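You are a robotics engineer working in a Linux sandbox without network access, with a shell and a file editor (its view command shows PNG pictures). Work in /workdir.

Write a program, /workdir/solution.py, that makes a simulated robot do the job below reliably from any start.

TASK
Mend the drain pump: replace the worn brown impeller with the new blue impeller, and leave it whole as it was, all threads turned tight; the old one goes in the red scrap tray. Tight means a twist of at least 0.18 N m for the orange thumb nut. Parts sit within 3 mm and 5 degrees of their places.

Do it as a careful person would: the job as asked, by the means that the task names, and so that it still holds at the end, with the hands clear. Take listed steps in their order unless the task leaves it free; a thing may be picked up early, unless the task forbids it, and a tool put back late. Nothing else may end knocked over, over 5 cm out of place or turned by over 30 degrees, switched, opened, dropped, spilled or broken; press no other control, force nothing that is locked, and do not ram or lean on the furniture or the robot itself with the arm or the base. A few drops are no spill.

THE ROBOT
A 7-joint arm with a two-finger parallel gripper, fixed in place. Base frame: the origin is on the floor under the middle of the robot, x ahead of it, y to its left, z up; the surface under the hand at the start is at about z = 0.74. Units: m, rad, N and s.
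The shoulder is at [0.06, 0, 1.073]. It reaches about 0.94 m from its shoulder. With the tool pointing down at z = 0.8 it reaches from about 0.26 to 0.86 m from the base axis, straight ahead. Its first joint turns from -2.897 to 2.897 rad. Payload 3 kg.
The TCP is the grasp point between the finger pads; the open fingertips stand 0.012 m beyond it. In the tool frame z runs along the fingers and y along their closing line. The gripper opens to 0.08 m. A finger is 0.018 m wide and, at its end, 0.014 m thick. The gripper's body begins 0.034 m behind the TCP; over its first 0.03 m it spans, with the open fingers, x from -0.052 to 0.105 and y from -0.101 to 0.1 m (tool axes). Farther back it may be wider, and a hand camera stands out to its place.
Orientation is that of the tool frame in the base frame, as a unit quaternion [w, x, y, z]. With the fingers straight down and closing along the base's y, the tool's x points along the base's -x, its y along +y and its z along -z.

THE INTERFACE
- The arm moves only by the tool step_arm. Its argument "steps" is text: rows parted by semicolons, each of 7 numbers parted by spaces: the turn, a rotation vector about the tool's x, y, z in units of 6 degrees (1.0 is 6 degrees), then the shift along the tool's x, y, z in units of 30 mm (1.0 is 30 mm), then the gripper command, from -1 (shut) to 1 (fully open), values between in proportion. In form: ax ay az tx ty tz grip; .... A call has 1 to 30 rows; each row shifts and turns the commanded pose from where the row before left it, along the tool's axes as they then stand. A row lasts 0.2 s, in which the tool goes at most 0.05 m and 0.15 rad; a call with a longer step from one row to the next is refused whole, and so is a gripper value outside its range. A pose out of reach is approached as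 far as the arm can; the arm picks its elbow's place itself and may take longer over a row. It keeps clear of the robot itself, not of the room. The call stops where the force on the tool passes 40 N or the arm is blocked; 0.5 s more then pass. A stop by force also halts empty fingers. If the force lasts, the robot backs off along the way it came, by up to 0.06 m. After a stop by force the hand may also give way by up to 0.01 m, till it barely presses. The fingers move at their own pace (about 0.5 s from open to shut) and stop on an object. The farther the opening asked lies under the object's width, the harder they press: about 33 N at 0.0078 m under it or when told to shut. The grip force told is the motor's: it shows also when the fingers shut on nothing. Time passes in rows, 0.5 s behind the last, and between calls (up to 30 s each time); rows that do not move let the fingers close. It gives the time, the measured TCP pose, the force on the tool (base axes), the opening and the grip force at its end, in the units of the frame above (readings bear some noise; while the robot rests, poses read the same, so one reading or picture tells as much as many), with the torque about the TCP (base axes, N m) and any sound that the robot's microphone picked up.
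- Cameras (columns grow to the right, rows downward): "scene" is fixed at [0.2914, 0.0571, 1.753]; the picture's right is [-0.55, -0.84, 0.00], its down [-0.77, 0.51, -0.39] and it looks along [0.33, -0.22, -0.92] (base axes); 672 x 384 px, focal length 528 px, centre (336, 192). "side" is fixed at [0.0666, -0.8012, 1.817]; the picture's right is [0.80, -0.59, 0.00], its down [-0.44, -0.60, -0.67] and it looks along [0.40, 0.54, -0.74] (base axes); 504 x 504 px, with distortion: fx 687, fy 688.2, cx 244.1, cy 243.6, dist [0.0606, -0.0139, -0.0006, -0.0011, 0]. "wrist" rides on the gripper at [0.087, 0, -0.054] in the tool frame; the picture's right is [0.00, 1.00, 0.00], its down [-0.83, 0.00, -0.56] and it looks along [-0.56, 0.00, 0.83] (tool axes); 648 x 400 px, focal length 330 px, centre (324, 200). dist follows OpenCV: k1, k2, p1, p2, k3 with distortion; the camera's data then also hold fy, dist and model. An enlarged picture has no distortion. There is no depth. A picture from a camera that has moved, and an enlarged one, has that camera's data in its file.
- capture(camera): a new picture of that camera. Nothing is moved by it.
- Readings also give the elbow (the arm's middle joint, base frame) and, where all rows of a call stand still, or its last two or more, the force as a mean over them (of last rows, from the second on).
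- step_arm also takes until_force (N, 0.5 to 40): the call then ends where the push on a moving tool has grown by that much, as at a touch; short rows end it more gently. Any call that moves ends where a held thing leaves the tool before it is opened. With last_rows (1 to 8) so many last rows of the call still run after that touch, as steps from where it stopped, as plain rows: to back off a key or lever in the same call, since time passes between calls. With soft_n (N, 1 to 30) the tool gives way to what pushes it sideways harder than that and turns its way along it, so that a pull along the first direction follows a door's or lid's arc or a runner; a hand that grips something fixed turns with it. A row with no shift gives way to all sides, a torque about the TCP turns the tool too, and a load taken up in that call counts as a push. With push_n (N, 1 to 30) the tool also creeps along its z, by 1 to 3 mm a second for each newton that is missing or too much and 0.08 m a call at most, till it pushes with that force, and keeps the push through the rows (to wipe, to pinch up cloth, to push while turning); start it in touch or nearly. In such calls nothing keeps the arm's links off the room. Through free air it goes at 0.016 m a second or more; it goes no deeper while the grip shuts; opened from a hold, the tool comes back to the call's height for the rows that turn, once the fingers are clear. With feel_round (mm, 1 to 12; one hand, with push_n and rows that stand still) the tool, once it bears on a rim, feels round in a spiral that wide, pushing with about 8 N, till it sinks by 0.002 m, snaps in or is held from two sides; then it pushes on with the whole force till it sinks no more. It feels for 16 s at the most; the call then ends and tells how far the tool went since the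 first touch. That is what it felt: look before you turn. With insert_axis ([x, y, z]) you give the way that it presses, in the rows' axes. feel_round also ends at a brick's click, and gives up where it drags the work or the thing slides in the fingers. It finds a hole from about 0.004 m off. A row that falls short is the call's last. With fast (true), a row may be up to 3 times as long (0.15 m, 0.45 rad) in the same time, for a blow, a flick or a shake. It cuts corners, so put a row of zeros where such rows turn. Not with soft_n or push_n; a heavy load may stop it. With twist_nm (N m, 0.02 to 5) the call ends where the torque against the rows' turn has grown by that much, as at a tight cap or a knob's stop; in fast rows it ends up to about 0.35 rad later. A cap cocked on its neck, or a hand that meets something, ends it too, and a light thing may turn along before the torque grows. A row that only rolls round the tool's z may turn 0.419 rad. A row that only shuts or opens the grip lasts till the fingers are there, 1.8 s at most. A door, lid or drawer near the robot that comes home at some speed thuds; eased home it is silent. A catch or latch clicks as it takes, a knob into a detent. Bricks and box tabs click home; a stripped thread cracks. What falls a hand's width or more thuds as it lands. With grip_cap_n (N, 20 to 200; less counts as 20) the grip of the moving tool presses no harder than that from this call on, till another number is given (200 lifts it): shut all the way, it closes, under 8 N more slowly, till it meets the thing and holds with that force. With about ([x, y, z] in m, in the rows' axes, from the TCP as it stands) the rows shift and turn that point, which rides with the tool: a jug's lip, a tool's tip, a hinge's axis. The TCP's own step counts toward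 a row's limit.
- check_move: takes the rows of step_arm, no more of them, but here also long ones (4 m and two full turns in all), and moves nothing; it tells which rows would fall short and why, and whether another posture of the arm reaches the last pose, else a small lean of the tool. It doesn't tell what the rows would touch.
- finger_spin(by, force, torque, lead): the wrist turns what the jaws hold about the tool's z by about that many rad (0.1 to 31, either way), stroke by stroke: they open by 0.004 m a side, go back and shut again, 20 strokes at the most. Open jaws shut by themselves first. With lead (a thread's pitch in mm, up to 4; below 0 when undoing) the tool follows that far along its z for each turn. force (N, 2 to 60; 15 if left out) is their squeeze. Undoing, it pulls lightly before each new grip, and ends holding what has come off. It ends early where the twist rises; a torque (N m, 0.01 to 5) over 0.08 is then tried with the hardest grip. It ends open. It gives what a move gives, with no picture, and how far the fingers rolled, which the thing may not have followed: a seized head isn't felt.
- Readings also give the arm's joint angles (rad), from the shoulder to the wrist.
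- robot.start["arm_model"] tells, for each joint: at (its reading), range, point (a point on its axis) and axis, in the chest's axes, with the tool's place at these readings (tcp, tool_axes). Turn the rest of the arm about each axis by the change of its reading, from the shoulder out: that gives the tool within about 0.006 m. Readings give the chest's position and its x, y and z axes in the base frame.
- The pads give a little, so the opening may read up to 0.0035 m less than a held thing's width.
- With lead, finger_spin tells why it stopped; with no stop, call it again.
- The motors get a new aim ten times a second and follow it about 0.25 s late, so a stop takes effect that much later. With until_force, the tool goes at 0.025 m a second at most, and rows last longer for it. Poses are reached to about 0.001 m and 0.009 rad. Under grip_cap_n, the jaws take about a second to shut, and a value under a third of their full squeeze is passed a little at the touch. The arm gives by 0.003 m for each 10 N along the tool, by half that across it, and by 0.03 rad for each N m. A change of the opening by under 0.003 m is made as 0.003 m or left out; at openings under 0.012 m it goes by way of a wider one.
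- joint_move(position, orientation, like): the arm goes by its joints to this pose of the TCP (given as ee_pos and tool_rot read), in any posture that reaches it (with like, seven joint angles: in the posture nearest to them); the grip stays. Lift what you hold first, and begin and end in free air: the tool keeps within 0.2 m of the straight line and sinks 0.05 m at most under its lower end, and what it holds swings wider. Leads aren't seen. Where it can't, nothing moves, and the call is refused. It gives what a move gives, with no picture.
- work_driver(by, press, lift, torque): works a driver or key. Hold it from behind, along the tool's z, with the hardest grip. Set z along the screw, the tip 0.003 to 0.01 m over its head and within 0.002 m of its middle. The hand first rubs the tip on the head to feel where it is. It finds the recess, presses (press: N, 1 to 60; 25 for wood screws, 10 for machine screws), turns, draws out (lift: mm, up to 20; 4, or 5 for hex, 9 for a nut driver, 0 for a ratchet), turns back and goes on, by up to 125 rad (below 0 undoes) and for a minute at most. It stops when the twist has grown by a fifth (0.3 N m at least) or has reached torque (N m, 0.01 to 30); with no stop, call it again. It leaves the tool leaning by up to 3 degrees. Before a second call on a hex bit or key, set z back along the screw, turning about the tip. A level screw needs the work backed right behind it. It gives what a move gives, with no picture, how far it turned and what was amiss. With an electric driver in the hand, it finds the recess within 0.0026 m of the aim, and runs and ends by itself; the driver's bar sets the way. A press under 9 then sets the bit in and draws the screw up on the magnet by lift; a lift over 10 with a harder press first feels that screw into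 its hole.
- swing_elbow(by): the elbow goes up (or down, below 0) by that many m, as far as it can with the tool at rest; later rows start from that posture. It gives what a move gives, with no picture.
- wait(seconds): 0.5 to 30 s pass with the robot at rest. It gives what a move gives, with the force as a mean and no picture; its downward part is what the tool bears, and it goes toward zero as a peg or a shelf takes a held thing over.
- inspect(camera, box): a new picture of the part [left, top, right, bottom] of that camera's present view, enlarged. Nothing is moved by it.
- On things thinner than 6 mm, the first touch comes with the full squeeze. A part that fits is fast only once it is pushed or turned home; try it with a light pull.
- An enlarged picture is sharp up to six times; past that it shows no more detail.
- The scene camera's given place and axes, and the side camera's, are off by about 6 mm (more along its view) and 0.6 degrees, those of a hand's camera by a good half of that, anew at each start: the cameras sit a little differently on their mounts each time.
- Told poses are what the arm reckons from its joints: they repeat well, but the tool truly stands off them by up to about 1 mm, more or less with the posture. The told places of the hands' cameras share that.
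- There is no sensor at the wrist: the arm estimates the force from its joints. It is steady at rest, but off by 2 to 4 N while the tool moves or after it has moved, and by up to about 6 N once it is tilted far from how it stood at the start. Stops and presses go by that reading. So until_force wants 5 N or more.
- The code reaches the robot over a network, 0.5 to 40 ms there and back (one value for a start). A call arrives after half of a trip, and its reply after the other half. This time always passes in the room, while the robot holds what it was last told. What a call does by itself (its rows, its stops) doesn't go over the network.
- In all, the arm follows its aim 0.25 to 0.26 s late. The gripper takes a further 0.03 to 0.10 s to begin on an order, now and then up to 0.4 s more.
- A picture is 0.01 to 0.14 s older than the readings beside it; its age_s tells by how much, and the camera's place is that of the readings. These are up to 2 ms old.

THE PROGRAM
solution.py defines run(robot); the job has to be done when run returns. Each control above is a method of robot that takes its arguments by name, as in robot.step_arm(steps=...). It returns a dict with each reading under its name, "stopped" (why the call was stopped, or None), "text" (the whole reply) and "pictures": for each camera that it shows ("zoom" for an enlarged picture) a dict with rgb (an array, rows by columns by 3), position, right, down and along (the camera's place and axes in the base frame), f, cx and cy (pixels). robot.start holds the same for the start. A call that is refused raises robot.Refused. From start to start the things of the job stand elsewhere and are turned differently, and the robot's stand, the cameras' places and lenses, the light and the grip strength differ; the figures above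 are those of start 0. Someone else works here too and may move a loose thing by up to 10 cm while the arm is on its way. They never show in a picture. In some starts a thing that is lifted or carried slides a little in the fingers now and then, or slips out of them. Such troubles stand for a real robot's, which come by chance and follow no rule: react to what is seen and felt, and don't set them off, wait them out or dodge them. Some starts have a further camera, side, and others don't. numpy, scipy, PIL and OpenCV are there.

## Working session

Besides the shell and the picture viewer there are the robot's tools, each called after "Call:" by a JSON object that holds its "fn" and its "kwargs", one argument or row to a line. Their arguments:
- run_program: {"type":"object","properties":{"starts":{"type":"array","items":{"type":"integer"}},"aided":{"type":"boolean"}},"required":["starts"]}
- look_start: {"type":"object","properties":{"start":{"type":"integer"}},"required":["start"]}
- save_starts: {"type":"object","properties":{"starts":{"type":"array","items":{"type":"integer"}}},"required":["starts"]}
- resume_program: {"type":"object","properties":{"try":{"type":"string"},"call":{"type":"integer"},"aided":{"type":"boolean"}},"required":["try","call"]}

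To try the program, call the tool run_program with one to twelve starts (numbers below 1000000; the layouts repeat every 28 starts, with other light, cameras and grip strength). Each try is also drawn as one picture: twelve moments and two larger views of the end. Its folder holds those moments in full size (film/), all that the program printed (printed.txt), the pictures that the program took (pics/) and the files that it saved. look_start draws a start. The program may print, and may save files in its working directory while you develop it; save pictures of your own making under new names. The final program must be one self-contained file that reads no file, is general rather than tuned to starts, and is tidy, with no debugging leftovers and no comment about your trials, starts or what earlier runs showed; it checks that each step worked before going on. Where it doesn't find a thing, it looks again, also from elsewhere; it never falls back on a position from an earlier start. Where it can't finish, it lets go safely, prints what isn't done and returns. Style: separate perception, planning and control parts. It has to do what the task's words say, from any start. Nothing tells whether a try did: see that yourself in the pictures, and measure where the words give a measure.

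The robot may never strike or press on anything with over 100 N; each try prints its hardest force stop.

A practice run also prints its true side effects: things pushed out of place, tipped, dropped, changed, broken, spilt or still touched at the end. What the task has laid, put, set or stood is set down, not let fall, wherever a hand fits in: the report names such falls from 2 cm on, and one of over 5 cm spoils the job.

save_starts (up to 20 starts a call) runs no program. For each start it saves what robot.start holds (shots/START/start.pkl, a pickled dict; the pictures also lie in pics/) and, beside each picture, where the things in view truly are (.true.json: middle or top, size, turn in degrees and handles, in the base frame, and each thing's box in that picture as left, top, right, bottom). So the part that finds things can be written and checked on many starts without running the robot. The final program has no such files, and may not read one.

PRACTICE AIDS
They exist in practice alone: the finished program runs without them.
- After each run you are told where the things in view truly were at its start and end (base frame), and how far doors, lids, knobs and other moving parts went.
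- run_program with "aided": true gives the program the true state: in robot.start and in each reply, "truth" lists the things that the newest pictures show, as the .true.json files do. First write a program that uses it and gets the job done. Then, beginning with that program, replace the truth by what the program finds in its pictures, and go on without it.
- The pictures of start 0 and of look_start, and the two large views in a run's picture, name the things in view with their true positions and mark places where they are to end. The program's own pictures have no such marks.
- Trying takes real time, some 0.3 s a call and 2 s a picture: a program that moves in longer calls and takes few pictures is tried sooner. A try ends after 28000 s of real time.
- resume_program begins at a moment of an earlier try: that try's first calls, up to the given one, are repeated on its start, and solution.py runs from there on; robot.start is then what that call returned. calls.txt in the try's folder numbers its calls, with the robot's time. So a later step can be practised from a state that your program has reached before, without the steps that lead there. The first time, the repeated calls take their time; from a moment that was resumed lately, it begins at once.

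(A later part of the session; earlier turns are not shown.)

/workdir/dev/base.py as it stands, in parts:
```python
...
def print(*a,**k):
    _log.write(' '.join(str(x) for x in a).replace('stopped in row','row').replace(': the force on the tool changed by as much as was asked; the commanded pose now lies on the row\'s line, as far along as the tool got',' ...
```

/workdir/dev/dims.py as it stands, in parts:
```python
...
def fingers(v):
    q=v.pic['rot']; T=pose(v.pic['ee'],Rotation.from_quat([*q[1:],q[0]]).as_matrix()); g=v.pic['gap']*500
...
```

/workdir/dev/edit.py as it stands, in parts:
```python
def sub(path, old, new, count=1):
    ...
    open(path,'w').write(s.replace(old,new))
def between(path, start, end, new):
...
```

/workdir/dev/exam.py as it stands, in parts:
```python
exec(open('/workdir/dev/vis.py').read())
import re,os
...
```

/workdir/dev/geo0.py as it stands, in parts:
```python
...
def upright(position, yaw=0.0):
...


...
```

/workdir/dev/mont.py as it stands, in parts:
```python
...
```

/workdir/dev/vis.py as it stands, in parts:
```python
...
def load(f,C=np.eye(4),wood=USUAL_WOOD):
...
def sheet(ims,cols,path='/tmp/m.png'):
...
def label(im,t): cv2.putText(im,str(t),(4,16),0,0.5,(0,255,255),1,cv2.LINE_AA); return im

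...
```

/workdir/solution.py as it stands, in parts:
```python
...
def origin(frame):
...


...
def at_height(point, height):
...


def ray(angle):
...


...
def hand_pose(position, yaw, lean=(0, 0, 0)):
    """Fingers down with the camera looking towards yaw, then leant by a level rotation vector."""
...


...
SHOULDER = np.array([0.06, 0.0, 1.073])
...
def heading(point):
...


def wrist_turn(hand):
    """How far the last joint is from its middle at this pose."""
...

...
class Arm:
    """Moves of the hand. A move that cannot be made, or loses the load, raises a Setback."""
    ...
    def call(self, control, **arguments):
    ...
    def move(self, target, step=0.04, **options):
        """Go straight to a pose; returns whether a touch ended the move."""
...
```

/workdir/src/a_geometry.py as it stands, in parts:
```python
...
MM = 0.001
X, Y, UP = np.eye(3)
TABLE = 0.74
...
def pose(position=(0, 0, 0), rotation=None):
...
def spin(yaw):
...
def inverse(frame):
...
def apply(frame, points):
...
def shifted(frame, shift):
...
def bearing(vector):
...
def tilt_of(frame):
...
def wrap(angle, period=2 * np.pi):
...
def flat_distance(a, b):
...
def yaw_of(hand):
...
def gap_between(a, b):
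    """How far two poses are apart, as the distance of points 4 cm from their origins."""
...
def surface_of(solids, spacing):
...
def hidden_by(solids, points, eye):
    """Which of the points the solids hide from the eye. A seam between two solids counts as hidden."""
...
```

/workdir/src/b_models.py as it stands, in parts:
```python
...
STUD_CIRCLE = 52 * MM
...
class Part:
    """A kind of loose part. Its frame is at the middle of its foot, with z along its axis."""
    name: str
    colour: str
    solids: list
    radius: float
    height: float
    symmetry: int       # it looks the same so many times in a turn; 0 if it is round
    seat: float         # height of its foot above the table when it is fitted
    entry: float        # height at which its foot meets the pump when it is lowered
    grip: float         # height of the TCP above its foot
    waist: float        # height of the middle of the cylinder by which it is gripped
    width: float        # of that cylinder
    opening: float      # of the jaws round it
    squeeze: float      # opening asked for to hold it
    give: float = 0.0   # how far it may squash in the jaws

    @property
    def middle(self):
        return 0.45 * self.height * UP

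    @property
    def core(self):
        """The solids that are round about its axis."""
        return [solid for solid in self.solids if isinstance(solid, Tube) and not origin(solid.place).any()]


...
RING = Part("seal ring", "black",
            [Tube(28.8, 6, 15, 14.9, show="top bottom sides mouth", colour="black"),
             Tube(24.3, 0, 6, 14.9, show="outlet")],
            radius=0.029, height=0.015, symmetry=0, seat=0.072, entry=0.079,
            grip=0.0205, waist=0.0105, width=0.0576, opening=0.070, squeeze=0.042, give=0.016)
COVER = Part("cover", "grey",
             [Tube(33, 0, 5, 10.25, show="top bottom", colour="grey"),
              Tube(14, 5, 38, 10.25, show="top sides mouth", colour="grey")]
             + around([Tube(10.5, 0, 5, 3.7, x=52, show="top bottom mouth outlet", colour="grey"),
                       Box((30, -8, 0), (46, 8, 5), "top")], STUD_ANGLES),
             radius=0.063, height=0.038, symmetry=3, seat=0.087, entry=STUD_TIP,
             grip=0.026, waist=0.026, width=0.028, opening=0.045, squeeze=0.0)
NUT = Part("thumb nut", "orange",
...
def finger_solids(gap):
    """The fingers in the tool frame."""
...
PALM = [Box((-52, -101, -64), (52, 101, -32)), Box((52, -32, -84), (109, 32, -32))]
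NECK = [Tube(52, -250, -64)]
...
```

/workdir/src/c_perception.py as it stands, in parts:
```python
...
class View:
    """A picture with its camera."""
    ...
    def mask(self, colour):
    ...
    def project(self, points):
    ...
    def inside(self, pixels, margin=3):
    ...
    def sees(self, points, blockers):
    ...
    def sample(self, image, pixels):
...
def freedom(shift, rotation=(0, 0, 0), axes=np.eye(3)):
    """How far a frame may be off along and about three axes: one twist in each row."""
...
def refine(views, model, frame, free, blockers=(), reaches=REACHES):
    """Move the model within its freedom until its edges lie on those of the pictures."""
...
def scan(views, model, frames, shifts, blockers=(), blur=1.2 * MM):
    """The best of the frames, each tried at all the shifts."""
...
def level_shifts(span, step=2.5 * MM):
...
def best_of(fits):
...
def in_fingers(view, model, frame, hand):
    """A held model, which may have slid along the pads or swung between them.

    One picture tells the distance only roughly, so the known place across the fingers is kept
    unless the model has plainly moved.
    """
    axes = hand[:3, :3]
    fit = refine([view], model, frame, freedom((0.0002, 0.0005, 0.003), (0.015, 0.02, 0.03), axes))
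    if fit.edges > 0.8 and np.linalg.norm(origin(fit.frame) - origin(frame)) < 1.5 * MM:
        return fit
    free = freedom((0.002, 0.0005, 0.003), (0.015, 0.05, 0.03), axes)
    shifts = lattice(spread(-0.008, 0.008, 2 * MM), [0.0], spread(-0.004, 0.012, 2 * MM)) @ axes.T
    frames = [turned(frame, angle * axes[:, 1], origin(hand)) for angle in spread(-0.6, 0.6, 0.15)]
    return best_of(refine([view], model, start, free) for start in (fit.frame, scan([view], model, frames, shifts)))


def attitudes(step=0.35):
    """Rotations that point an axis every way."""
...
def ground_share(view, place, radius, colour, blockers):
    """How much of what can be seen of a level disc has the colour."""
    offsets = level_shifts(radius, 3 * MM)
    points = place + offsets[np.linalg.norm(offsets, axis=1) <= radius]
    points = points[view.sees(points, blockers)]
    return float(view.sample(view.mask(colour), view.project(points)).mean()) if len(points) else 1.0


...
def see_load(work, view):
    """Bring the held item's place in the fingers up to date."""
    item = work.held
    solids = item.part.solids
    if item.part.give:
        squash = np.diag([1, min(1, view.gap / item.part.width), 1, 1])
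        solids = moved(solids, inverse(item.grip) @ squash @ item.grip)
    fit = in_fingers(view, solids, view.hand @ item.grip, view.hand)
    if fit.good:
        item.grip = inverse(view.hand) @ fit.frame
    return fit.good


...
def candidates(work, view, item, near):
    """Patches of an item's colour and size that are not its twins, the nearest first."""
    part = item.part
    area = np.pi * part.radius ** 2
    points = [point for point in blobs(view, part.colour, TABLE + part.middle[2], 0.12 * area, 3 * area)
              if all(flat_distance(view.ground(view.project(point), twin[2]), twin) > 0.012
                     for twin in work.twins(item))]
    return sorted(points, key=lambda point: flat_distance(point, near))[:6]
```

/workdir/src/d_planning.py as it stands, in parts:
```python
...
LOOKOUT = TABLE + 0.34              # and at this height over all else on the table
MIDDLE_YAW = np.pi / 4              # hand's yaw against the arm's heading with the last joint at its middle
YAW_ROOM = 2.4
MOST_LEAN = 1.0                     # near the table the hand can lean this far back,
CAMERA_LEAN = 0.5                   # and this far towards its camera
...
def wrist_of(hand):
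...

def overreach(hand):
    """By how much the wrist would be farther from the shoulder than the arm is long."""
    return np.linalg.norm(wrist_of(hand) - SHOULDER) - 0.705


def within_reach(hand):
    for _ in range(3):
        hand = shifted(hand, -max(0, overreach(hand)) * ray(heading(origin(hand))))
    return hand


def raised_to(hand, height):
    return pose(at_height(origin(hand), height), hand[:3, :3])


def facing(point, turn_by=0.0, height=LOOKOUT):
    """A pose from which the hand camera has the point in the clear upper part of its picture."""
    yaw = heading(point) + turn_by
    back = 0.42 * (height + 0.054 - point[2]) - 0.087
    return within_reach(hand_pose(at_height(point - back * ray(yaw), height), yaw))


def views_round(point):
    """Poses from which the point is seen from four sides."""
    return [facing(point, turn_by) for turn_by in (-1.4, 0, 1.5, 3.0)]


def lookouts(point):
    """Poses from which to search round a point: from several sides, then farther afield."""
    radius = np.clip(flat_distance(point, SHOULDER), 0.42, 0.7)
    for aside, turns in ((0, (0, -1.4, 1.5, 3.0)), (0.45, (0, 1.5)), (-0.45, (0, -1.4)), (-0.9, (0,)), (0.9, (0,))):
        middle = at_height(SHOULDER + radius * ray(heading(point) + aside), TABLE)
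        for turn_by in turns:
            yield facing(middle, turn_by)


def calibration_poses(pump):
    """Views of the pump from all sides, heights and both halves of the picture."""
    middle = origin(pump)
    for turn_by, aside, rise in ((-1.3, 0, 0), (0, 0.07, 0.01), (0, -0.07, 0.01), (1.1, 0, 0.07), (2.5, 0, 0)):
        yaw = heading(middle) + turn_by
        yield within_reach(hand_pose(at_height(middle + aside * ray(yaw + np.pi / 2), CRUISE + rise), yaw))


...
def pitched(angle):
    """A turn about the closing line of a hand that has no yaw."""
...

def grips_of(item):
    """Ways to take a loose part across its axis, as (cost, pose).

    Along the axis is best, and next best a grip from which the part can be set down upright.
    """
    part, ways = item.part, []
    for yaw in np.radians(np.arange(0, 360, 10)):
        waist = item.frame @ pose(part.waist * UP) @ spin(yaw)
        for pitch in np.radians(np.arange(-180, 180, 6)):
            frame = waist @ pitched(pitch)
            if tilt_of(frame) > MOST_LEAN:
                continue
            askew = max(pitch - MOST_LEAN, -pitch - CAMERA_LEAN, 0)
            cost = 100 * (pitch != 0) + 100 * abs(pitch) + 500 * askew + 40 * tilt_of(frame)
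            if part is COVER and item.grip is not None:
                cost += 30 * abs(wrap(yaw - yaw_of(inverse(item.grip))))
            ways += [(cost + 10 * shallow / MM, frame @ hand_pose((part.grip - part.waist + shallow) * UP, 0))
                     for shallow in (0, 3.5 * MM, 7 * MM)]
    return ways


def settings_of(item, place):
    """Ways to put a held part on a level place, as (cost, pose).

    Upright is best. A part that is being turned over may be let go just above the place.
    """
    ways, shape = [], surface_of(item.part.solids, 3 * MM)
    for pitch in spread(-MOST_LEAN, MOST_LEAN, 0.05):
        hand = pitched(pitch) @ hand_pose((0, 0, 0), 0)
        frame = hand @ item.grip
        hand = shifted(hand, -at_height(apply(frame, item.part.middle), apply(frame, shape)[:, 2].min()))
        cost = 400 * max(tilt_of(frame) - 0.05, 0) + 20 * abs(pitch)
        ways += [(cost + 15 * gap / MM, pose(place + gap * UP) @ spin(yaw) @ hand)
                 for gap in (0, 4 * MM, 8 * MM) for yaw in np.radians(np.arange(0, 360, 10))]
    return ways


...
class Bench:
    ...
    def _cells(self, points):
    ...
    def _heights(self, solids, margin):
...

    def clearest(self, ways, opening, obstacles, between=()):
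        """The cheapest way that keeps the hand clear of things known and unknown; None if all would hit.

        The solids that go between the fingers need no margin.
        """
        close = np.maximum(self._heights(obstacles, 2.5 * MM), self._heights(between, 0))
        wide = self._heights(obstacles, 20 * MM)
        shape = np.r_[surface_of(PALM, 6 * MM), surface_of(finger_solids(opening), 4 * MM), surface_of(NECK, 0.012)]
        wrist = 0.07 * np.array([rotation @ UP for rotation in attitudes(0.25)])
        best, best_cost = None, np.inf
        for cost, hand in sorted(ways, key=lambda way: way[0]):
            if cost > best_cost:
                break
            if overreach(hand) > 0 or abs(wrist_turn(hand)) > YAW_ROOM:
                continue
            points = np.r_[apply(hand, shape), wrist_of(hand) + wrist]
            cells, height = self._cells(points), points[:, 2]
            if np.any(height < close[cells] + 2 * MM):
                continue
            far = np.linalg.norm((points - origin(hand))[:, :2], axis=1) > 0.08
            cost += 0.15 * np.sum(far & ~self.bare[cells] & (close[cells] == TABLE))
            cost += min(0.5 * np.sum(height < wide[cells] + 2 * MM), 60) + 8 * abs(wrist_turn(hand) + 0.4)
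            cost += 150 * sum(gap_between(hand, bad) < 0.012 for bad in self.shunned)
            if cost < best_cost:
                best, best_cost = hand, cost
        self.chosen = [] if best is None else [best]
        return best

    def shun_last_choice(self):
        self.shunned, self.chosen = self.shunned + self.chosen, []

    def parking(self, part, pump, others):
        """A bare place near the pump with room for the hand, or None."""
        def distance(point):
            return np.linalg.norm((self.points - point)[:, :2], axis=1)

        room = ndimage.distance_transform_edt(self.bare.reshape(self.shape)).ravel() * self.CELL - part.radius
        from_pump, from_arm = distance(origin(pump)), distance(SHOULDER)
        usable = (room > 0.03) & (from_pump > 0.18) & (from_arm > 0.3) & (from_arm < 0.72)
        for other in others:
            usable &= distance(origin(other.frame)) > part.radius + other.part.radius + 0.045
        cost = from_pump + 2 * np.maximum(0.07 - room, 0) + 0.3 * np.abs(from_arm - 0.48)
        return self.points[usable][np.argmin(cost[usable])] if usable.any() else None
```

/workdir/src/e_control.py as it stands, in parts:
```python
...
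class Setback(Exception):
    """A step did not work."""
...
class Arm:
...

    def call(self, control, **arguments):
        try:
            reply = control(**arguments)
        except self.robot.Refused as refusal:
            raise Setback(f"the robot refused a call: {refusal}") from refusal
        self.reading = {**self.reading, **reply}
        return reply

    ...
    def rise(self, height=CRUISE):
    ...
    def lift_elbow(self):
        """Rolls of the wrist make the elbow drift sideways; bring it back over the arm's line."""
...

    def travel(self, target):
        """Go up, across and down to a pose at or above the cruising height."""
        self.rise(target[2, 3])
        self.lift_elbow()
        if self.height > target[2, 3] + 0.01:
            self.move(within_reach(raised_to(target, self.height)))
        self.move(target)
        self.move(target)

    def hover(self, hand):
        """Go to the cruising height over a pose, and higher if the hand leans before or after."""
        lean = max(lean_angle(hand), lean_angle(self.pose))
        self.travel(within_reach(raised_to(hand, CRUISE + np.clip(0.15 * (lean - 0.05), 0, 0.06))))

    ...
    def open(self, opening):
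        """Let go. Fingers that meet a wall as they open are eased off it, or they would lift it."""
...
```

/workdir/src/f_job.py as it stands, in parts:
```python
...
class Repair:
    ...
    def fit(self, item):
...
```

View /workdir/shots/16/pics/000_side.png

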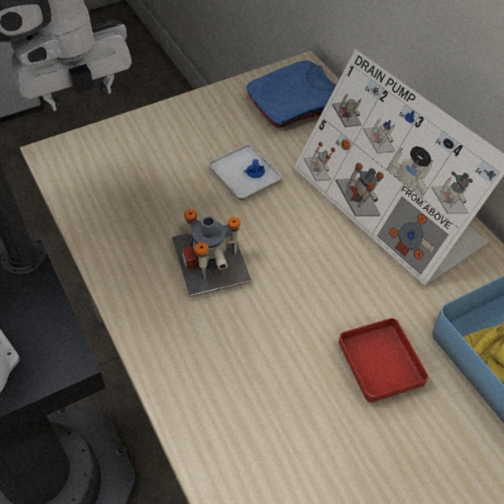

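View /workdir/runs/022_start16/film.png

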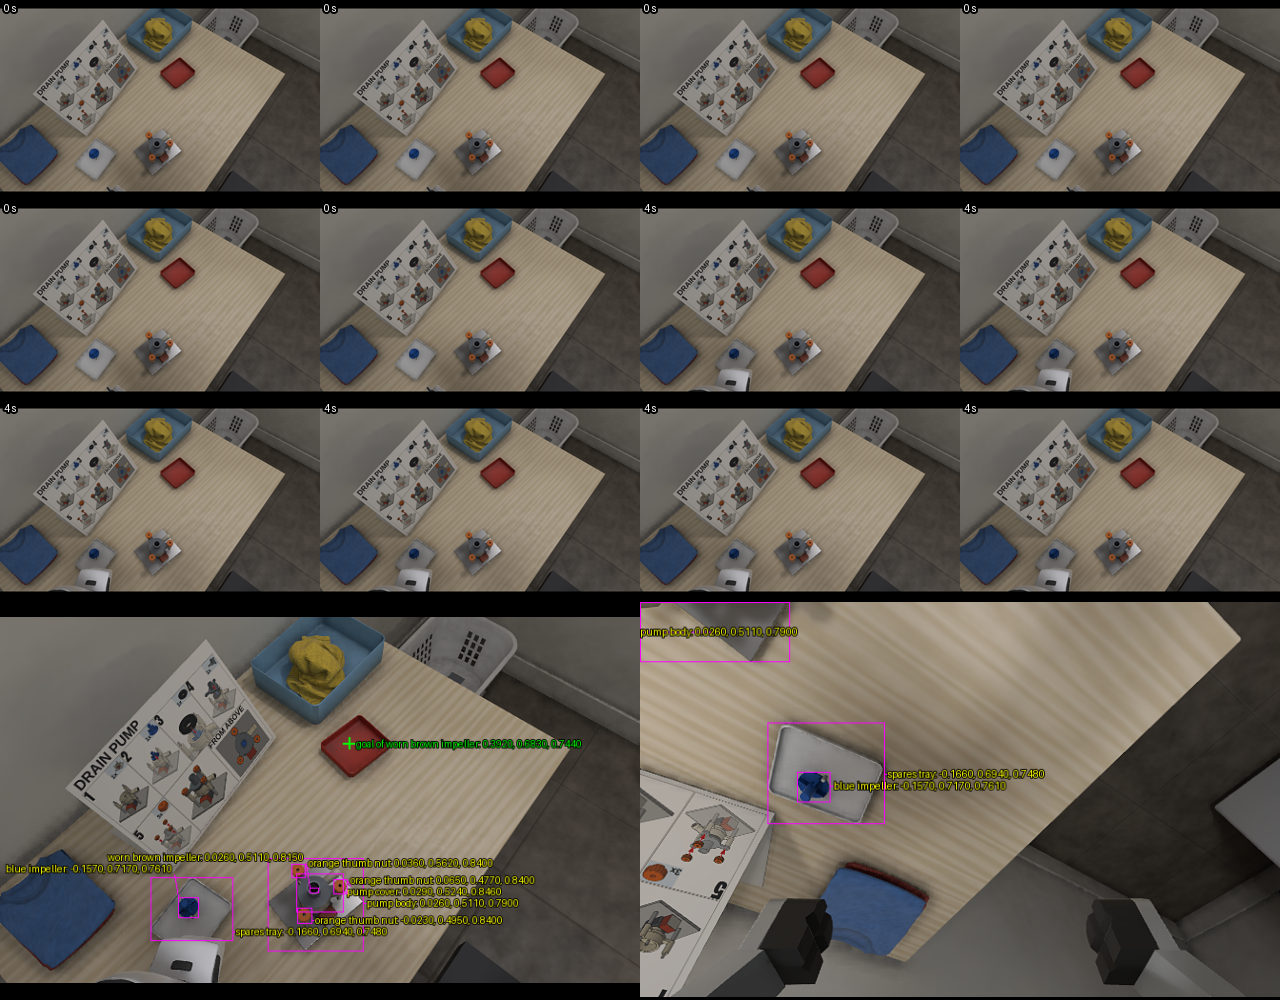

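```bash
cd /workdir && cat dev/vis.py; python3 - <<'E'
import cv2,numpy as np
a=cv2.imread('runs/022_start16/pics/000_wrist.png'); b=cv2.imread('runs/020_start8/v726.jpg'); c=cv2.imread('runs/020_start12/v395.jpg'); d=cv2.imread('runs/022_start16/pics/031_side.png')
g=lambda x:(255*(x/255.)**0.55).astype(np.uint8)
d=cv2.resize(d,(400,400)); d=np.pad(d,((0,0),(0,248),(0,0)))
print(a.shape,b.shape,c.shape)
cv2.imwrite('/tmp/m.png',g(np.vstack([np.hstack([a,cv2.resize(b,(648,400))]),np.hstack([cv2.resize(c,(648,400)),d])])))
E
```

```text
import pickle,json,glob,sys,time
sys.path.insert(0,'/workdir/dev')
for _f in sorted(glob.glob('/workdir/src/[a-f]_*.py')): exec(compile(open(_f).read(),_f,'exec'))
from mont import mont
np.set_printoptions(precision=2,suppress=True,linewidth=200)
def load(f,C=np.eye(4),wood=USUAL_WOOD):
    p=pickle.load(open('/workdir/runs/'+f+'.pkl','rb')); v=View(p,C,wood); v.pic=p
    if 'rot' in p:
        q=p['rot']; v.hand=pose(p['ee'],Rotation.from_quat([*q[1:],q[0]]).as_matrix()); v.fingers=moved(finger_solids(p['gap']),v.hand)
    return v
def tru(v,name): return sorted([t for t in v.pic['truth'] if name in t['name'] and 'centre' in t],key=lambda t:np.linalg.norm(np.array(t['centre'])-v.pic['ee']))
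def draw(view,solids,blockers=(),k=1,gain=1.4,im=None,col=(0,255,0)):
    if im is None: im=cv2.resize(np.clip(view.rgb[:,:,::-1]*gain,0,255).astype(np.uint8),None,fx=k,fy=k,interpolation=cv2.INTER_CUBIC)
    if solids:
        P,_=outline(view,solids,list(blockers),0.002)
        for u in (view.project(P)+0.5)*k-0.5: cv2.circle(im,(int(u[0]*16),int(u[1]*16)),12,col,-1,cv2.LINE_AA,4)
    return im
def items0(): return [new_item(RING),new_item(COVER)]+[new_item(NUT,a) for a in STUD_ANGLES]
def model_of(items): return PUMP_BODY+[s for i in items for s in i.solids(i.seat)]

_VC={}
def views_of(run):
    if run not in _VC: _VC[run]={d['n']:d for d in pickle.load(open('/workdir/runs/%s/views.pkl'%run,'rb'))}
    return _VC[run]
def V(run,n):
    d=views_of(run)[n]; rgb=cv2.imread('/workdir/runs/%s/v%d.jpg'%(run,n))[:,:,::-1]
    T=d['told']; pic=dict(right=T[:3,0],down=T[:3,1],along=T[:3,2],position=T[:3,3],f=d['f'],cx=d['centre'][0]+.5,cy=d['centre'][1]+.5,rgb=rgb)
    v=View(pic,inverse(T)@d['frame'],d['wood']); v.d=d; v.hand=d['hand']; v.gap=d['gap']; v.fingers=moved(finger_solids(d['gap']),d['hand']); v.n=n
    return v
def crop(v,point,half,k,layers=(),gain=1.5):
    im=draw(v,None,k=k,gain=gain)
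    for solids,col in layers: draw(v,solids,k=k,im=im,col=col)
    u=(v.project(point)+0.5)*k
    return cv2.getRectSubPix(im,(int(2*half*k),int(2*half*k)),(float(u[0]),float(u[1])))
def sheet(ims,cols,path='/tmp/m.png'):
    h=max(i.shape[0] for i in ims); w=max(i.shape[1] for i in ims); rows=(len(ims)+cols-1)//cols
    out=np.zeros((h*rows,w*cols,3),np.uint8)
    for j,i in enumerate(ims): out[j//cols*h:j//cols*h+i.shape[0],j%cols*w:j%cols*w+i.shape[1]]=i
    cv2.imwrite(path,out)
def label(im,t): cv2.putText(im,str(t),(4,16),0,0.5,(0,255,255),1,cv2.LINE_AA); return im

def work_of(d):
    w=Work(); w.pump=d['pump']; w.tray=d['tray']
    for it,(name,seat,fitted,frame,grip,height) in zip(w.items,d['items']):
        it.fitted,it.frame,it.grip,it.height=fitted,frame,grip,height
        if grip is not None: w.held=it
    return w
def fs(F): return '[%.1f %.1f %.1f y%.0f t%.1f]'%(*(origin(F)*1000),np.degrees(bearing(F[:3,0])),np.degrees(tilt_of(F)))
import re
def exviews(run,c):
    L=open(f'runs/{run}/log.txt').read().split('\n'); i=next(k for k,l in enumerate(L) if f'c{c} EXAMINE' in l); j=i
    while '> examine' not in L[j]: j-=1
    return [V(run,int(re.search(r'look (\d+)',x).group(1))) for x in L[j:i] if ' look ' in x]
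(400, 648, 3) (400, 648, 3) (400, 648, 3)
```

View /tmp/m.png

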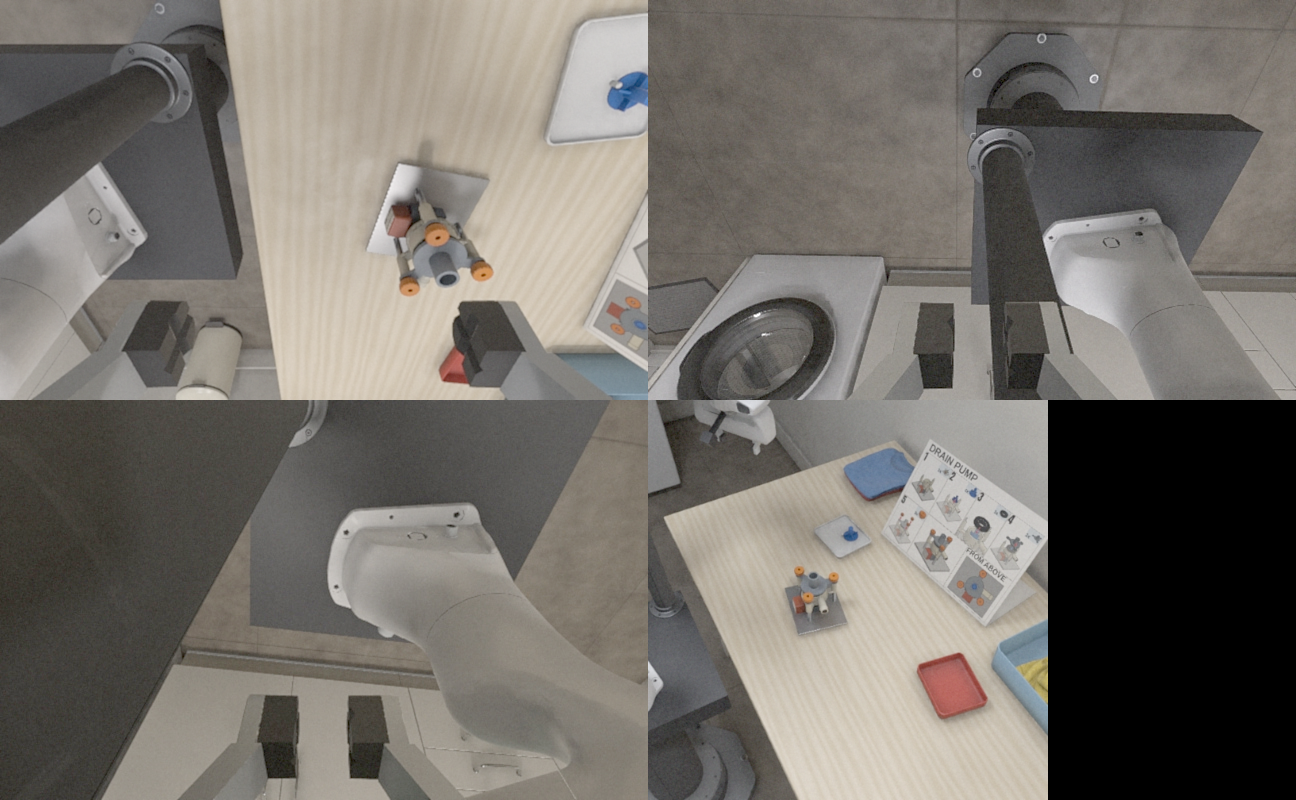

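```bash
cd /workdir && cat > /tmp/t.py <<'E'
exec(open('/workdir/dev/vis.py').read())
import os
best=[]
for s in sorted(map(int,os.listdir('shots'))):
    d=pickle.load(open(f'shots/{s}/start.pkl','rb'))
    for c,p in d['pictures'].items():
        v=View(p); zs=np.arange(0.75,1.8,0.05); P=np.c_[0*zs-0.172,0*zs+0.175,zs]
        ok=v.inside(v.project(P))&((P-v.eye)@v.frame[:3,2]>0.05)
        if ok.any(): best.append((zs[ok].max(),s,c))
print(sorted(best)[::-1][:12])
ims=[]
for z,s,c in sorted(best)[::-1][:4]:
    d=pickle.load(open(f'shots/{s}/start.pkl','rb')); v=View(d['pictures'][c]); im=(255*(v.rgb[:,:,::-1]/255.)**0.55).astype(np.uint8).copy()
    for z in np.arange(0.75,1.8,0.1):
        u=v.project(np.array([-0.172,0.175,z])).astype(int); cv2.circle(im,tuple(map(int,u)),2,(0,255,0),-1); cv2.putText(im,'%.2f'%z,(int(u[0])+8,int(u[1])),0,0.35,(0,255,255))
    ims.append(label(im,(s,c)))
sheet(ims,2)
E
python3 /tmp/t.py
```

```text
[(np.float64(1.2500000000000004), 7, 'scene'), (np.float64(1.2000000000000004), 10, 'scene'), (np.float64(1.1500000000000004), 12, 'scene'), (np.float64(1.1000000000000003), 8, 'scene'), (np.float64(1.0500000000000003), 14, 'scene'), (np.float64(1.0500000000000003), 3, 'side'), (np.float64(1.0000000000000002), 27, 'scene'), (np.float64(1.0000000000000002), 17, 'scene'), (np.float64(1.0000000000000002), 3, 'scene'), (np.float64(0.9500000000000002), 16, 'wrist'), (np.float64(0.9500000000000002), 9, 'scene'), (np.float64(0.8500000000000001), 16, 'side')]
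```

View /tmp/m.png

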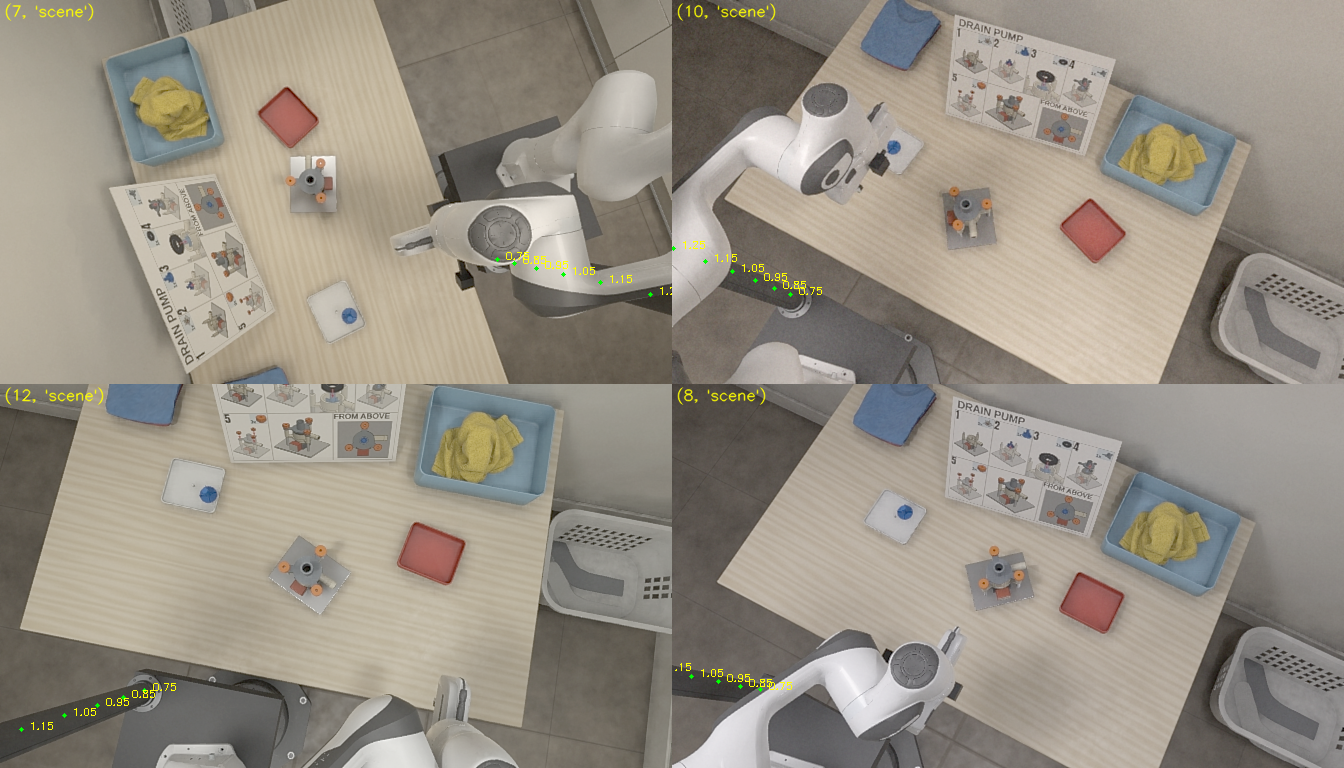

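```bash
cd /workdir && cat src/[a-e]_*.py > solution.py && cat >> solution.py <<'E'


def run(robot):
    arm=Arm(robot)
    def st(tag):
        r=arm.reading; h=heading(origin(arm.pose)); a=np.cross(ray(h),np.subtract(r['elbow'],SHOULDER))[2]
        print(tag,'t',r['t'],np.round(r['ee_pos'],2),np.round(r['joint angles'],2),np.round(r['elbow'],2),'aside %.2f'%a,np.round(r['ft_force'],1),r['stopped'] or '')
    def jm(T,like):
        x,y,z,w=Rotation.from_matrix(T[:3,:3]).as_quat()
        k=dict(like=list(map(float,like))) if like is not None else {}
        try:
            arm.call(robot.joint_move,position=list(map(float,origin(T))),orientation=[w,x,y,z],**k); st(' jm ok'); return True
        except Setback as e: print(' refused',str(e)[:150])
    def P(h,r,z,dy=0.0): return hand_pose(at_height(SHOULDER+r*ray(h),z),h+dy)
    st('start')
    for h,r,z in ((2.25,.53,1.12),(2.55,.55,1.15),(2.85,.52,1.2),(3.15,.45,1.25),(3.25,.3,1.33),(3.25,.14,1.38),(2.5,.12,1.38),(1.6,.14,1.38),(1.3,.3,1.3),(1.3,.42,1.12)):
        T=P(h,r,z)
        try: arm.move(T); st('move %s'%((h,r,z),))
        except Setback as e:
            st('FAIL %s %s'%((h,r,z),e)); print(arm.reading['text'][:300])
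            if not jm(T,None): break
        arm.call(robot.capture,camera='wrist')
    T=P(1.3,.45,1.1); jm(T,[1.3,-0.3,0,2.3,0,1.05,arm.middle_roll-wrist_turn(T)])
E
python3 -m py_compile solution.py
```

```text
(no output)
```

Call:
{"fn": "run_program", "kwargs": {
  "starts": [16],
  "aided": true
}}

```text
start 16: the program ran to its end; ended at 21 s after 21 calls; force stops 0; side effects: none; picture: runs/023_start16/film.png
truly, at the start (base frame, m): pump body middle [0.026, 0.511, 0.79], turned -12.0 degrees; blue impeller middle [-0.157, 0.717, 0.761], turned 80.0 degrees; seal ring middle [0.026, 0.511, 0.819], turned -12.0 degrees; pump cover middle [0.029, 0.524, 0.846], turned -12.0 degrees; orange thumb nut middle [0.036, 0.562, 0.84], turned -12.0 degrees; orange thumb nut middle [-0.023, 0.495, 0.84], turned -12.0 degrees; orange thumb nut middle [0.065, 0.477, 0.84], turned -12.0 degrees; worn brown impeller middle [0.026, 0.511, 0.815], turned -12.0 degrees; scrap top [0.392, 0.683, 0.744], turned -10.0 degrees
truly, at the end (base frame, m): pump body middle [0.026, 0.511, 0.79], turned -12.0 degrees; blue impeller middle [-0.157, 0.717, 0.761], turned 80.0 degrees; pump cover middle [0.029, 0.524, 0.846], turned -12.0 degrees; orange thumb nut middle [0.036, 0.562, 0.84], turned -12.0 degrees; orange thumb nut middle [-0.023, 0.495, 0.84], turned -12.0 degrees; orange thumb nut middle [0.065, 0.477, 0.84], turned -12.0 degrees; worn brown impeller middle [0.026, 0.511, 0.815], turned -12.0 degrees; scrap top [0.392, 0.683, 0.744], turned -10.0 degrees
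start t 0.0 [-0.18  0.37  1.08] [ 0.92 -0.74  1.06  2.35  0.66  1.28  1.62] [-0.11 -0.1   1.33] aside 0.20 [0. 0. 0.] 
move (2.25, 0.53, 1.12) t 3.9 [-0.27  0.41  1.12] [ 0.65 -0.68  1.32  2.    0.66  1.39 -0.49] [-0.13 -0.05  1.33] aside 0.18 [ 0.7 -0.6 -0.4] 
move (2.55, 0.55, 1.15) t 5.5 [-0.4   0.31  1.15] [ 0.85 -0.69  1.35  1.86  0.67  1.48 -0.47] [-0.13 -0.09  1.33] aside 0.18 [ 0.9  0.1 -1.1] 
move (2.85, 0.52, 1.2) t 7.2 [-0.44  0.15  1.2 ] [ 1.23 -0.75  1.18  1.85  0.69  1.61 -0.53] [-0.08 -0.16  1.33] aside 0.19 [-0.1 -0.7 -0.1] 
move (3.15, 0.45, 1.25) t 8.8 [-0.39 -0.    1.25] [ 1.64 -0.89  0.94  1.92  0.7   1.79 -0.62] [ 0.01 -0.22  1.31] aside 0.22 [-0.4  1.4 -0.8] 
move (3.25, 0.3, 1.33) t 10.3 [-0.24 -0.03  1.33] [ 1.9  -1.05  0.55  1.98  0.55  2.07 -0.77] [ 0.09 -0.24  1.29] aside 0.24 [ 0.7 -0.5 -0.6] 
move (3.25, 0.14, 1.38) t 11.8 [-0.08 -0.01  1.38] [ 2.03 -1.15  0.23  1.97  0.28  2.29 -0.95] [ 0.16 -0.24  1.28] aside 0.25 [-0.6 -0.3 -1.6] 
move (2.5, 0.12, 1.38) t 13.5 [-0.04  0.07  1.38] [ 1.7  -1.11  0.16  2.    0.17  2.24 -0.62] [ 0.08 -0.25  1.29] aside 0.19 [-0.7 -1.2 -2.2] 
move (1.6, 0.14, 1.38) t 15.4 [0.06 0.14 1.38] [ 1.31 -1.02  0.07  2.01  0.08  2.16 -0.2 ] [-0.   -0.22  1.31] aside 0.07 [-0.5  0.4 -1.4] 
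move (1.3, 0.3, 1.3) t 17.7 [0.14 0.29 1.3 ] [ 1.28 -0.74  0.01  2.14  0.01  1.74 -0.01] [ 0.01 -0.15  1.36] aside 0.00 [ 0.2 -0.2 -1.2] 
move (1.3, 0.42, 1.12) t 20.2 [0.17 0.41 1.12] [ 1.27 -0.42  0.03  2.38  0.02  1.18 -0.02] [ 0.04 -0.05  1.4 ] aside 0.00 [ 0.3 -1.  -0.8] 
 jm ok t 21.1 [0.18 0.43 1.1 ] [ 1.26 -0.32  0.04  2.34  0.01  1.12 -0.01] [ 0.05 -0.02  1.4 ] aside 0.00 [-0.3 -1.5  0. ]
```

```bash
cd /workdir && cp -r src old/src_v4 && cat dev/edit.py && cat dev/inject.py && python3 - <<'E'
import pickle,numpy as np
for s in range(28):
    d=pickle.load(open(f'shots/{s}/start.pkl','rb')); P=np.array(d['arm_model']['point']); el,wr=P[3],P[4]
    u=(wr-el)[:2]; L=np.linalg.norm(u); u/=L; v=np.array([-0.172,0.175])-el[:2]
    if s in (3,7,9,10,16,27,0,20): print(s,'left %.3f along %.2f of %.2f'%(u[0]*v[1]-u[1]*v[0],u@v,L))
E
```

```text
def sub(path, old, new, count=1):
    s=open(path).read(); assert s.count(old)>=1, (path, old[:60])
    if count==1: assert s.count(old)==1, (path, 'many', old[:60])
    open(path,'w').write(s.replace(old,new))
def between(path, start, end, new):
    s=open(path).read(); i=s.index(start); j=s.index(end,i) if end else len(s); open(path,'w').write(s[:i]+new+s[j:])
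A,B,C,D,E,F=['/workdir/src/'+n for n in ('a_geometry.py','b_models.py','c_perception.py','d_planning.py','e_control.py','f_job.py')]
T='/workdir/dev/trace.py'

# ---- practice only: made-up slips over the pump and aiming errors ----
_I = dict(rng=None, at=None, left=3)
_lift = Repair.lift
def _lift2(self, item):
    rng = _I['rng']; _I['at'] = None; was = item.fitted
    _lift(self, item)
    chance = {'thumb nut': DROP_NUT, 'cover': DROP_COVER, 'seal ring': DROP_RING}.get(item.name, DROP_IMP)
    if _I['left'] and not getattr(item, 'dropped', 0) and rng.random() < chance:
        _I['at'] = (was, origin(self.work.seat(item)), rng.uniform(0.005, 0.09), item)
Repair.lift = _lift2
_step = Arm.step
def _step2(self, rows, **o):
    if self.loaded and _I['at'] and not o:
        away, seat, d, item = _I['at']; P = self.pose
        for i, row in enumerate(rows):
            Q = P @ pose(row[3:6] * 0.03, turn(row[:3] * np.radians(6)))
            a, b = flat_distance(origin(P), seat), flat_distance(origin(Q), seat); P = Q
            if item is _S['job'].work.held and P[2, 3] > 0.9 and abs(a - b) > 0.004 and (a <= d + 0.02 < b if away else a > d + 0.04 >= b):
                _I['at'] = None; _I['left'] -= 1; item.dropped = 1; _p('!! INJECT drop', item.name, 'away' if away else 'towards', round(d, 3))
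                rows = [r.copy() for r in rows[:i + 3]]
                for r in rows[i:]: r[6] = min(1, 2 * (item.part.width + 0.02) / 0.08 - 1)
                last = self.row(); rows += [np.r_[last[:6], rows[-1][6]], last, last]
                break
    return _step(self, rows, **o)
Arm.step = _step2
_aim = Repair.aim
def _aim2(self, item, yaw, height):
    h = _aim(self, item, yaw, height); rng = _I['rng']
    if height < item.part.entry + 0.005 and rng.random() < AIM_ERROR:
        e = rng.uniform(0.0012, 0.0025) * ray(rng.uniform(0, 6.28)); _p('!! INJECT aim', item.name, np.round(e * 1000, 1)); _I['err'] = e; return shifted(h, e)
    return h
Repair.aim = _aim2
_lower = Arm.lower
def _lower2(self, hand, *a, **k):
    e = _I.pop('err', None); return _lower(self, hand if e is None else shifted(hand, e), *a, **k)
Arm.lower = _lower2
_check = Repair.check_scrap
def _check2(self, item):
    if RECHECK and not _I.get('done'):
        _I['done'] = 1
        for nut in self.work.nuts[:2]:
            yaw = self.reach_nut(nut); _p('RECHECK'); self.holds_twist(yaw); self.arm.send(self.arm.roll_back(yaw)); self.arm.rise()
    _check(self, item)
Repair.check_scrap = _check2
_run2 = run
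def run(robot):
    _I['rng'] = np.random.default_rng(int(abs(robot.start['pictures']['scene']['position'][0]) * 1e7) + SEED); _run2(robot)
0 left 0.109 along -0.13 of 0.39
3 left 0.275 along 0.06 of 0.37
7 left 0.146 along 0.24 of 0.38
9 left 0.157 along 0.16 of 0.39
10 left 0.134 along 0.16 of 0.39
16 left 0.012 along 0.29 of 0.39
20 left -0.088 along -0.29 of 0.37
27 left 0.137 along 0.17 of 0.38
```

```bash
cd /workdir && python3 - <<'EOF'
exec(open('/workdir/dev/edit.py').read())
# ---- planning
sub(D,'''MIDDLE_YAW = np.pi / 4 ''','''MAST = np.array([-0.172, 0.175])    # the upright pole on the robot's stand
MOST_HEADING = 2.0                  # the arm can turn this far without meeting it
MIDDLE_YAW = np.pi / 4 ''')
between(D,'def overreach(hand):','def raised_to','''def overreach(hand):
    """By how much the wrist would be too far from the shoulder, or too near if below 0."""
    distance = np.linalg.norm(wrist_of(hand) - SHOULDER)
    return distance - np.clip(distance, 0.235, 0.705)


def within_reach(hand):
    for _ in range(4):
        hand = shifted(hand, -overreach(hand) * ray(heading(origin(hand))))
    return hand


def in_front(point):
    """Whether the hand can go over a point and stay clear of the robot's own stand."""
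    return 0.24 < flat_distance(point, SHOULDER) < 0.95 and abs(heading(point)) < MOST_HEADING


def behind_mast(elbow, wrist):
    """Whether the forearm, which bulges to its left, passes on the far side of the mast."""
    forearm = at_height(wrist - elbow, 0)
    along, left, _ = apply(spin(-bearing(forearm)), at_height(MAST - elbow[:2], 0))
    return 0 < along < np.linalg.norm(forearm) and left < 0.08


def way_round_mast():
    """Poses that take the hand out round the mast, and back to the front over the shoulder."""
    for angle, radius, height in ((2.25, 0.53, 1.12), (2.55, 0.55, 1.15), (2.85, 0.52, 1.2), (3.15, 0.45, 1.25),
                                  (3.25, 0.14, 1.38), (2.5, 0.12, 1.38), (1.6, 0.14, 1.38), (1.3, 0.3, 1.3),
                                  (1.3, 0.42, 1.12)):
        yield hand_pose(at_height(SHOULDER + radius * ray(angle), height), angle)


def upright_posture(hand):
    """Rough joint angles for a pose, with the elbow up and over the arm's line, but for the last joint's."""
    return [heading(origin(hand)), -0.3, 0.0, 2.3, 0.0, 1.05]


''')
between(D,'def lookouts(point):','def calibration_poses','''def lookouts(point):
    """Poses from which to search round a point: from several sides, then farther afield."""
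    radius = np.clip(flat_distance(point, SHOULDER), 0.42, 0.7)
    for aside, turns in ((0, (0, -1.4, 1.5, 3.0)), (0.45, (0, 1.5)), (-0.45, (0, -1.4)), (-0.9, (0,)), (0.9, (0,))):
        angle = np.clip(heading(point) + aside, 0.2 - MOST_HEADING, MOST_HEADING - 0.2)
        for turn_by in turns:
            yield facing(at_height(SHOULDER + radius * ray(angle), TABLE), turn_by)


''')
between(D,'def grips_of(item):','def settings_of','''def holds_on(part):
    """Where the fingers can close on a part, as (cost, frame): its waist, and the cover's ears too."""
    holds = [(0, pose(part.waist * UP) @ spin(yaw)) for yaw in np.radians(np.arange(0, 360, 10))]
    if part is COVER:
        holds += [(300, spin(angle) @ pose((STUD_CIRCLE, 0, 2.5 * MM)) @ spin(yaw))
                  for angle in STUD_ANGLES for yaw in (0, np.pi)]
    return holds


def grips_of(item):
    """Ways to take a loose part across its axis, as (cost, pose).

    Along the axis is best, and next best a grip from which the part can be set down upright.
    """
    part, ways = item.part, []
    for extra, hold in holds_on(part):
        if part is COVER and item.grip is not None:
            extra += 30 * abs(wrap(bearing(hold[:3, 0]) - yaw_of(inverse(item.grip))))
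        for pitch in np.radians(np.arange(-180, 180, 6)):
            frame = item.frame @ hold @ pitched(pitch)
            if tilt_of(frame) > MOST_LEAN:
                continue
            askew = max(pitch - MOST_LEAN, -pitch - CAMERA_LEAN, 0)
            cost = extra + 100 * (pitch != 0) + 100 * abs(pitch) + 500 * askew + 40 * tilt_of(frame)
            ways += [(cost + 10 * shallow / MM, frame @ hand_pose((part.grip - part.waist + shallow) * UP, 0))
                     for shallow in (0, 3.5 * MM, 7 * MM)]
    return ways


''')
between(D,'    def clearest(','    def shun_last_choice','''    def clearest(self, ways, opening, obstacles, between=()):
        """The cheapest way that keeps the hand clear of things known and unknown; None if all would hit.

        The solids that go between the fingers need no margin, and are approached along the fingers.
        """
        close, wide = self._heights(obstacles, 2.5 * MM), self._heights(obstacles, 20 * MM)
        body = PALM + finger_solids(opening)
        shape = np.r_[surface_of(PALM, 6 * MM), surface_of(finger_solids(opening), 4 * MM), surface_of(NECK, 0.012)]
        wrist = 0.07 * np.array([rotation @ UP for rotation in attitudes(0.25)])
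        taken = surface_of(between, 2 * MM) if between else np.zeros((0, 3))
        best, best_cost = None, np.inf
        for cost, hand in sorted(ways, key=lambda way: way[0]):
            if cost > best_cost:
                break
            if overreach(hand) or abs(wrist_turn(hand)) > YAW_ROOM:
                continue
            points = np.r_[apply(hand, shape), wrist_of(hand) + wrist]
            cells, height = self._cells(points), points[:, 2]
            if np.any(height < close[cells] + 2 * MM) or hidden_by(body, apply(inverse(hand), taken), 100 * UP).any():
                continue
            far = np.linalg.norm((points - origin(hand))[:, :2], axis=1) > 0.08
            cost += 0.15 * np.sum(far & ~self.bare[cells] & (close[cells] == TABLE))
            cost += min(0.5 * np.sum(height < wide[cells] + 2 * MM), 60) + 8 * abs(wrist_turn(hand) + 0.4)
            cost += 150 * sum(gap_between(hand, bad) < 0.012 for bad in self.shunned)
            if cost < best_cost:
                best, best_cost = hand, cost
        self.chosen = [] if best is None else [best]
        return best

''')
sub(D,'''        usable = (room > 0.03) & (from_pump > 0.18) & (from_arm > 0.3) & (from_arm < 0.72)
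''','''        usable = (room > 0.03) & (from_pump > 0.18) & (from_arm > 0.33) & (from_arm < 0.72)
        usable &= np.arctan2(*(self.points - SHOULDER).T[1::-1]) < MOST_HEADING - 0.35
''')
# ---- perception
sub(C,'''    fit = refine([view], model, frame, freedom((0.0002, 0.0005, 0.003), (0.015, 0.02, 0.03), axes))
    if fit.edges > 0.8 and np.linalg.norm(origin(fit.frame) - origin(frame)) < 1.5 * MM:
        return fit
''','''    fit = refine([view], model, frame, freedom((0.0002, 0.0005, 0.003), (0.015, 0.02, 0.03), axes))
    stayed = fit.good and np.linalg.norm(origin(fit.frame) - origin(frame)) < 1.5 * MM
    if stayed and fit.edges > 0.8:
        return fit
''')
sub(C,'''    return best_of(refine([view], model, start, free) for start in (fit.frame, scan([view], model, frames, shifts)))
''','''    slid = best_of(refine([view], model, start, free) for start in (fit.frame, scan([view], model, frames, shifts)))
    return fit if stayed and fit.score > slid.score - 0.1 else slid
''')
sub(C,'''    """How much of what can be seen of a level disc has the colour."""
    offsets = level_shifts(radius, 3 * MM)
    points = place + offsets[np.linalg.norm(offsets, axis=1) <= radius]
    points = points[view.sees(points, blockers)]
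    return float(view.sample(view.mask(colour), view.project(points)).mean()) if len(points) else 1.0
''','''    """How much of what can be seen of a level disc has the colour. Mere slivers tell nothing against it."""
    offsets = level_shifts(radius, 3 * MM)
    points = place + offsets[np.linalg.norm(offsets, axis=1) <= radius]
    seen = view.sees(points, blockers)
    return float(view.sample(view.mask(colour), view.project(points[seen])).mean()) if seen.mean() > 0.25 else 1.0
''')
sub(C,'''    return sorted(points, key=lambda point: flat_distance(point, near))[:6]
''','''    return sorted(points, key=lambda point: flat_distance(point, near))
''')
# ---- models
sub(B,'''    give: float = 0.0   # how far it may squash in the jaws
''','''    give: float = 0.0   # how much narrower it may be in the jaws
''')
sub(B,'''width=0.028, opening=0.045, squeeze=0.0)''','''width=0.028, opening=0.045, squeeze=0.0, give=0.007)''')
sub(C,'''    if item.part.give:
''','''    if item.part is RING:
''')
# ---- control
between(E,'    def travel(self, target):','    def hover(','''    def free_from_mast(self):
        """An arm that stands hooked round the mast has to go the long way to the front."""
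        elbow, wrist = np.array(self.robot.start["arm_model"]["point"])[3:5]
        if self.reading is self.robot.start and behind_mast(elbow, wrist):
            for hand in way_round_mast():
                self.move(hand)

    def unfold(self, hand):
        """Go by the joints to a pose high over another, in the arm's usual posture."""
        with suppress(OutOfReach):
            self.rise(LOOKOUT)
        hand = within_reach(raised_to(hand, LOOKOUT))
        x, y, z, w = Rotation.from_matrix(hand[:3, :3]).as_quat()
        like = upright_posture(hand) + [self.middle_roll - wrist_turn(hand)]
        self.call(self.robot.joint_move, OutOfReach, position=list(origin(hand)), orientation=[w, x, y, z], like=like)

    def travel(self, target):
        """Go up, across and down to a pose at or above the cruising height."""
        try:
            self.rise(target[2, 3])
            self.lift_elbow()
            if self.height > target[2, 3] + 0.01:
                self.move(within_reach(raised_to(target, self.height)))
            self.move(target)
        except OutOfReach:
            self.unfold(target)
            self.move(target)
        self.move(target)

''')
sub(E,'''    def call(self, control, **arguments):
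        try:
            reply = control(**arguments)
        except self.robot.Refused as refusal:
            raise Setback(f"the robot refused a call: {refusal}") from refusal
''','''    def call(self, control, if_refused=Setback, **arguments):
        try:
            reply = control(**arguments)
        except self.robot.Refused as refusal:
            raise if_refused(f"the robot refused a call: {refusal}") from refusal
''')
EOF
grep -n "candidates(" src/*.py
```

```text
src/c_perception.py:525:def candidates(work, view, item, near):
src/f_job.py:51:        for point in candidates(self.work, view, item, origin(self.work.pump)):
src/f_job.py:66:            for point in candidates(self.work, view, item, near)[:2]:
```

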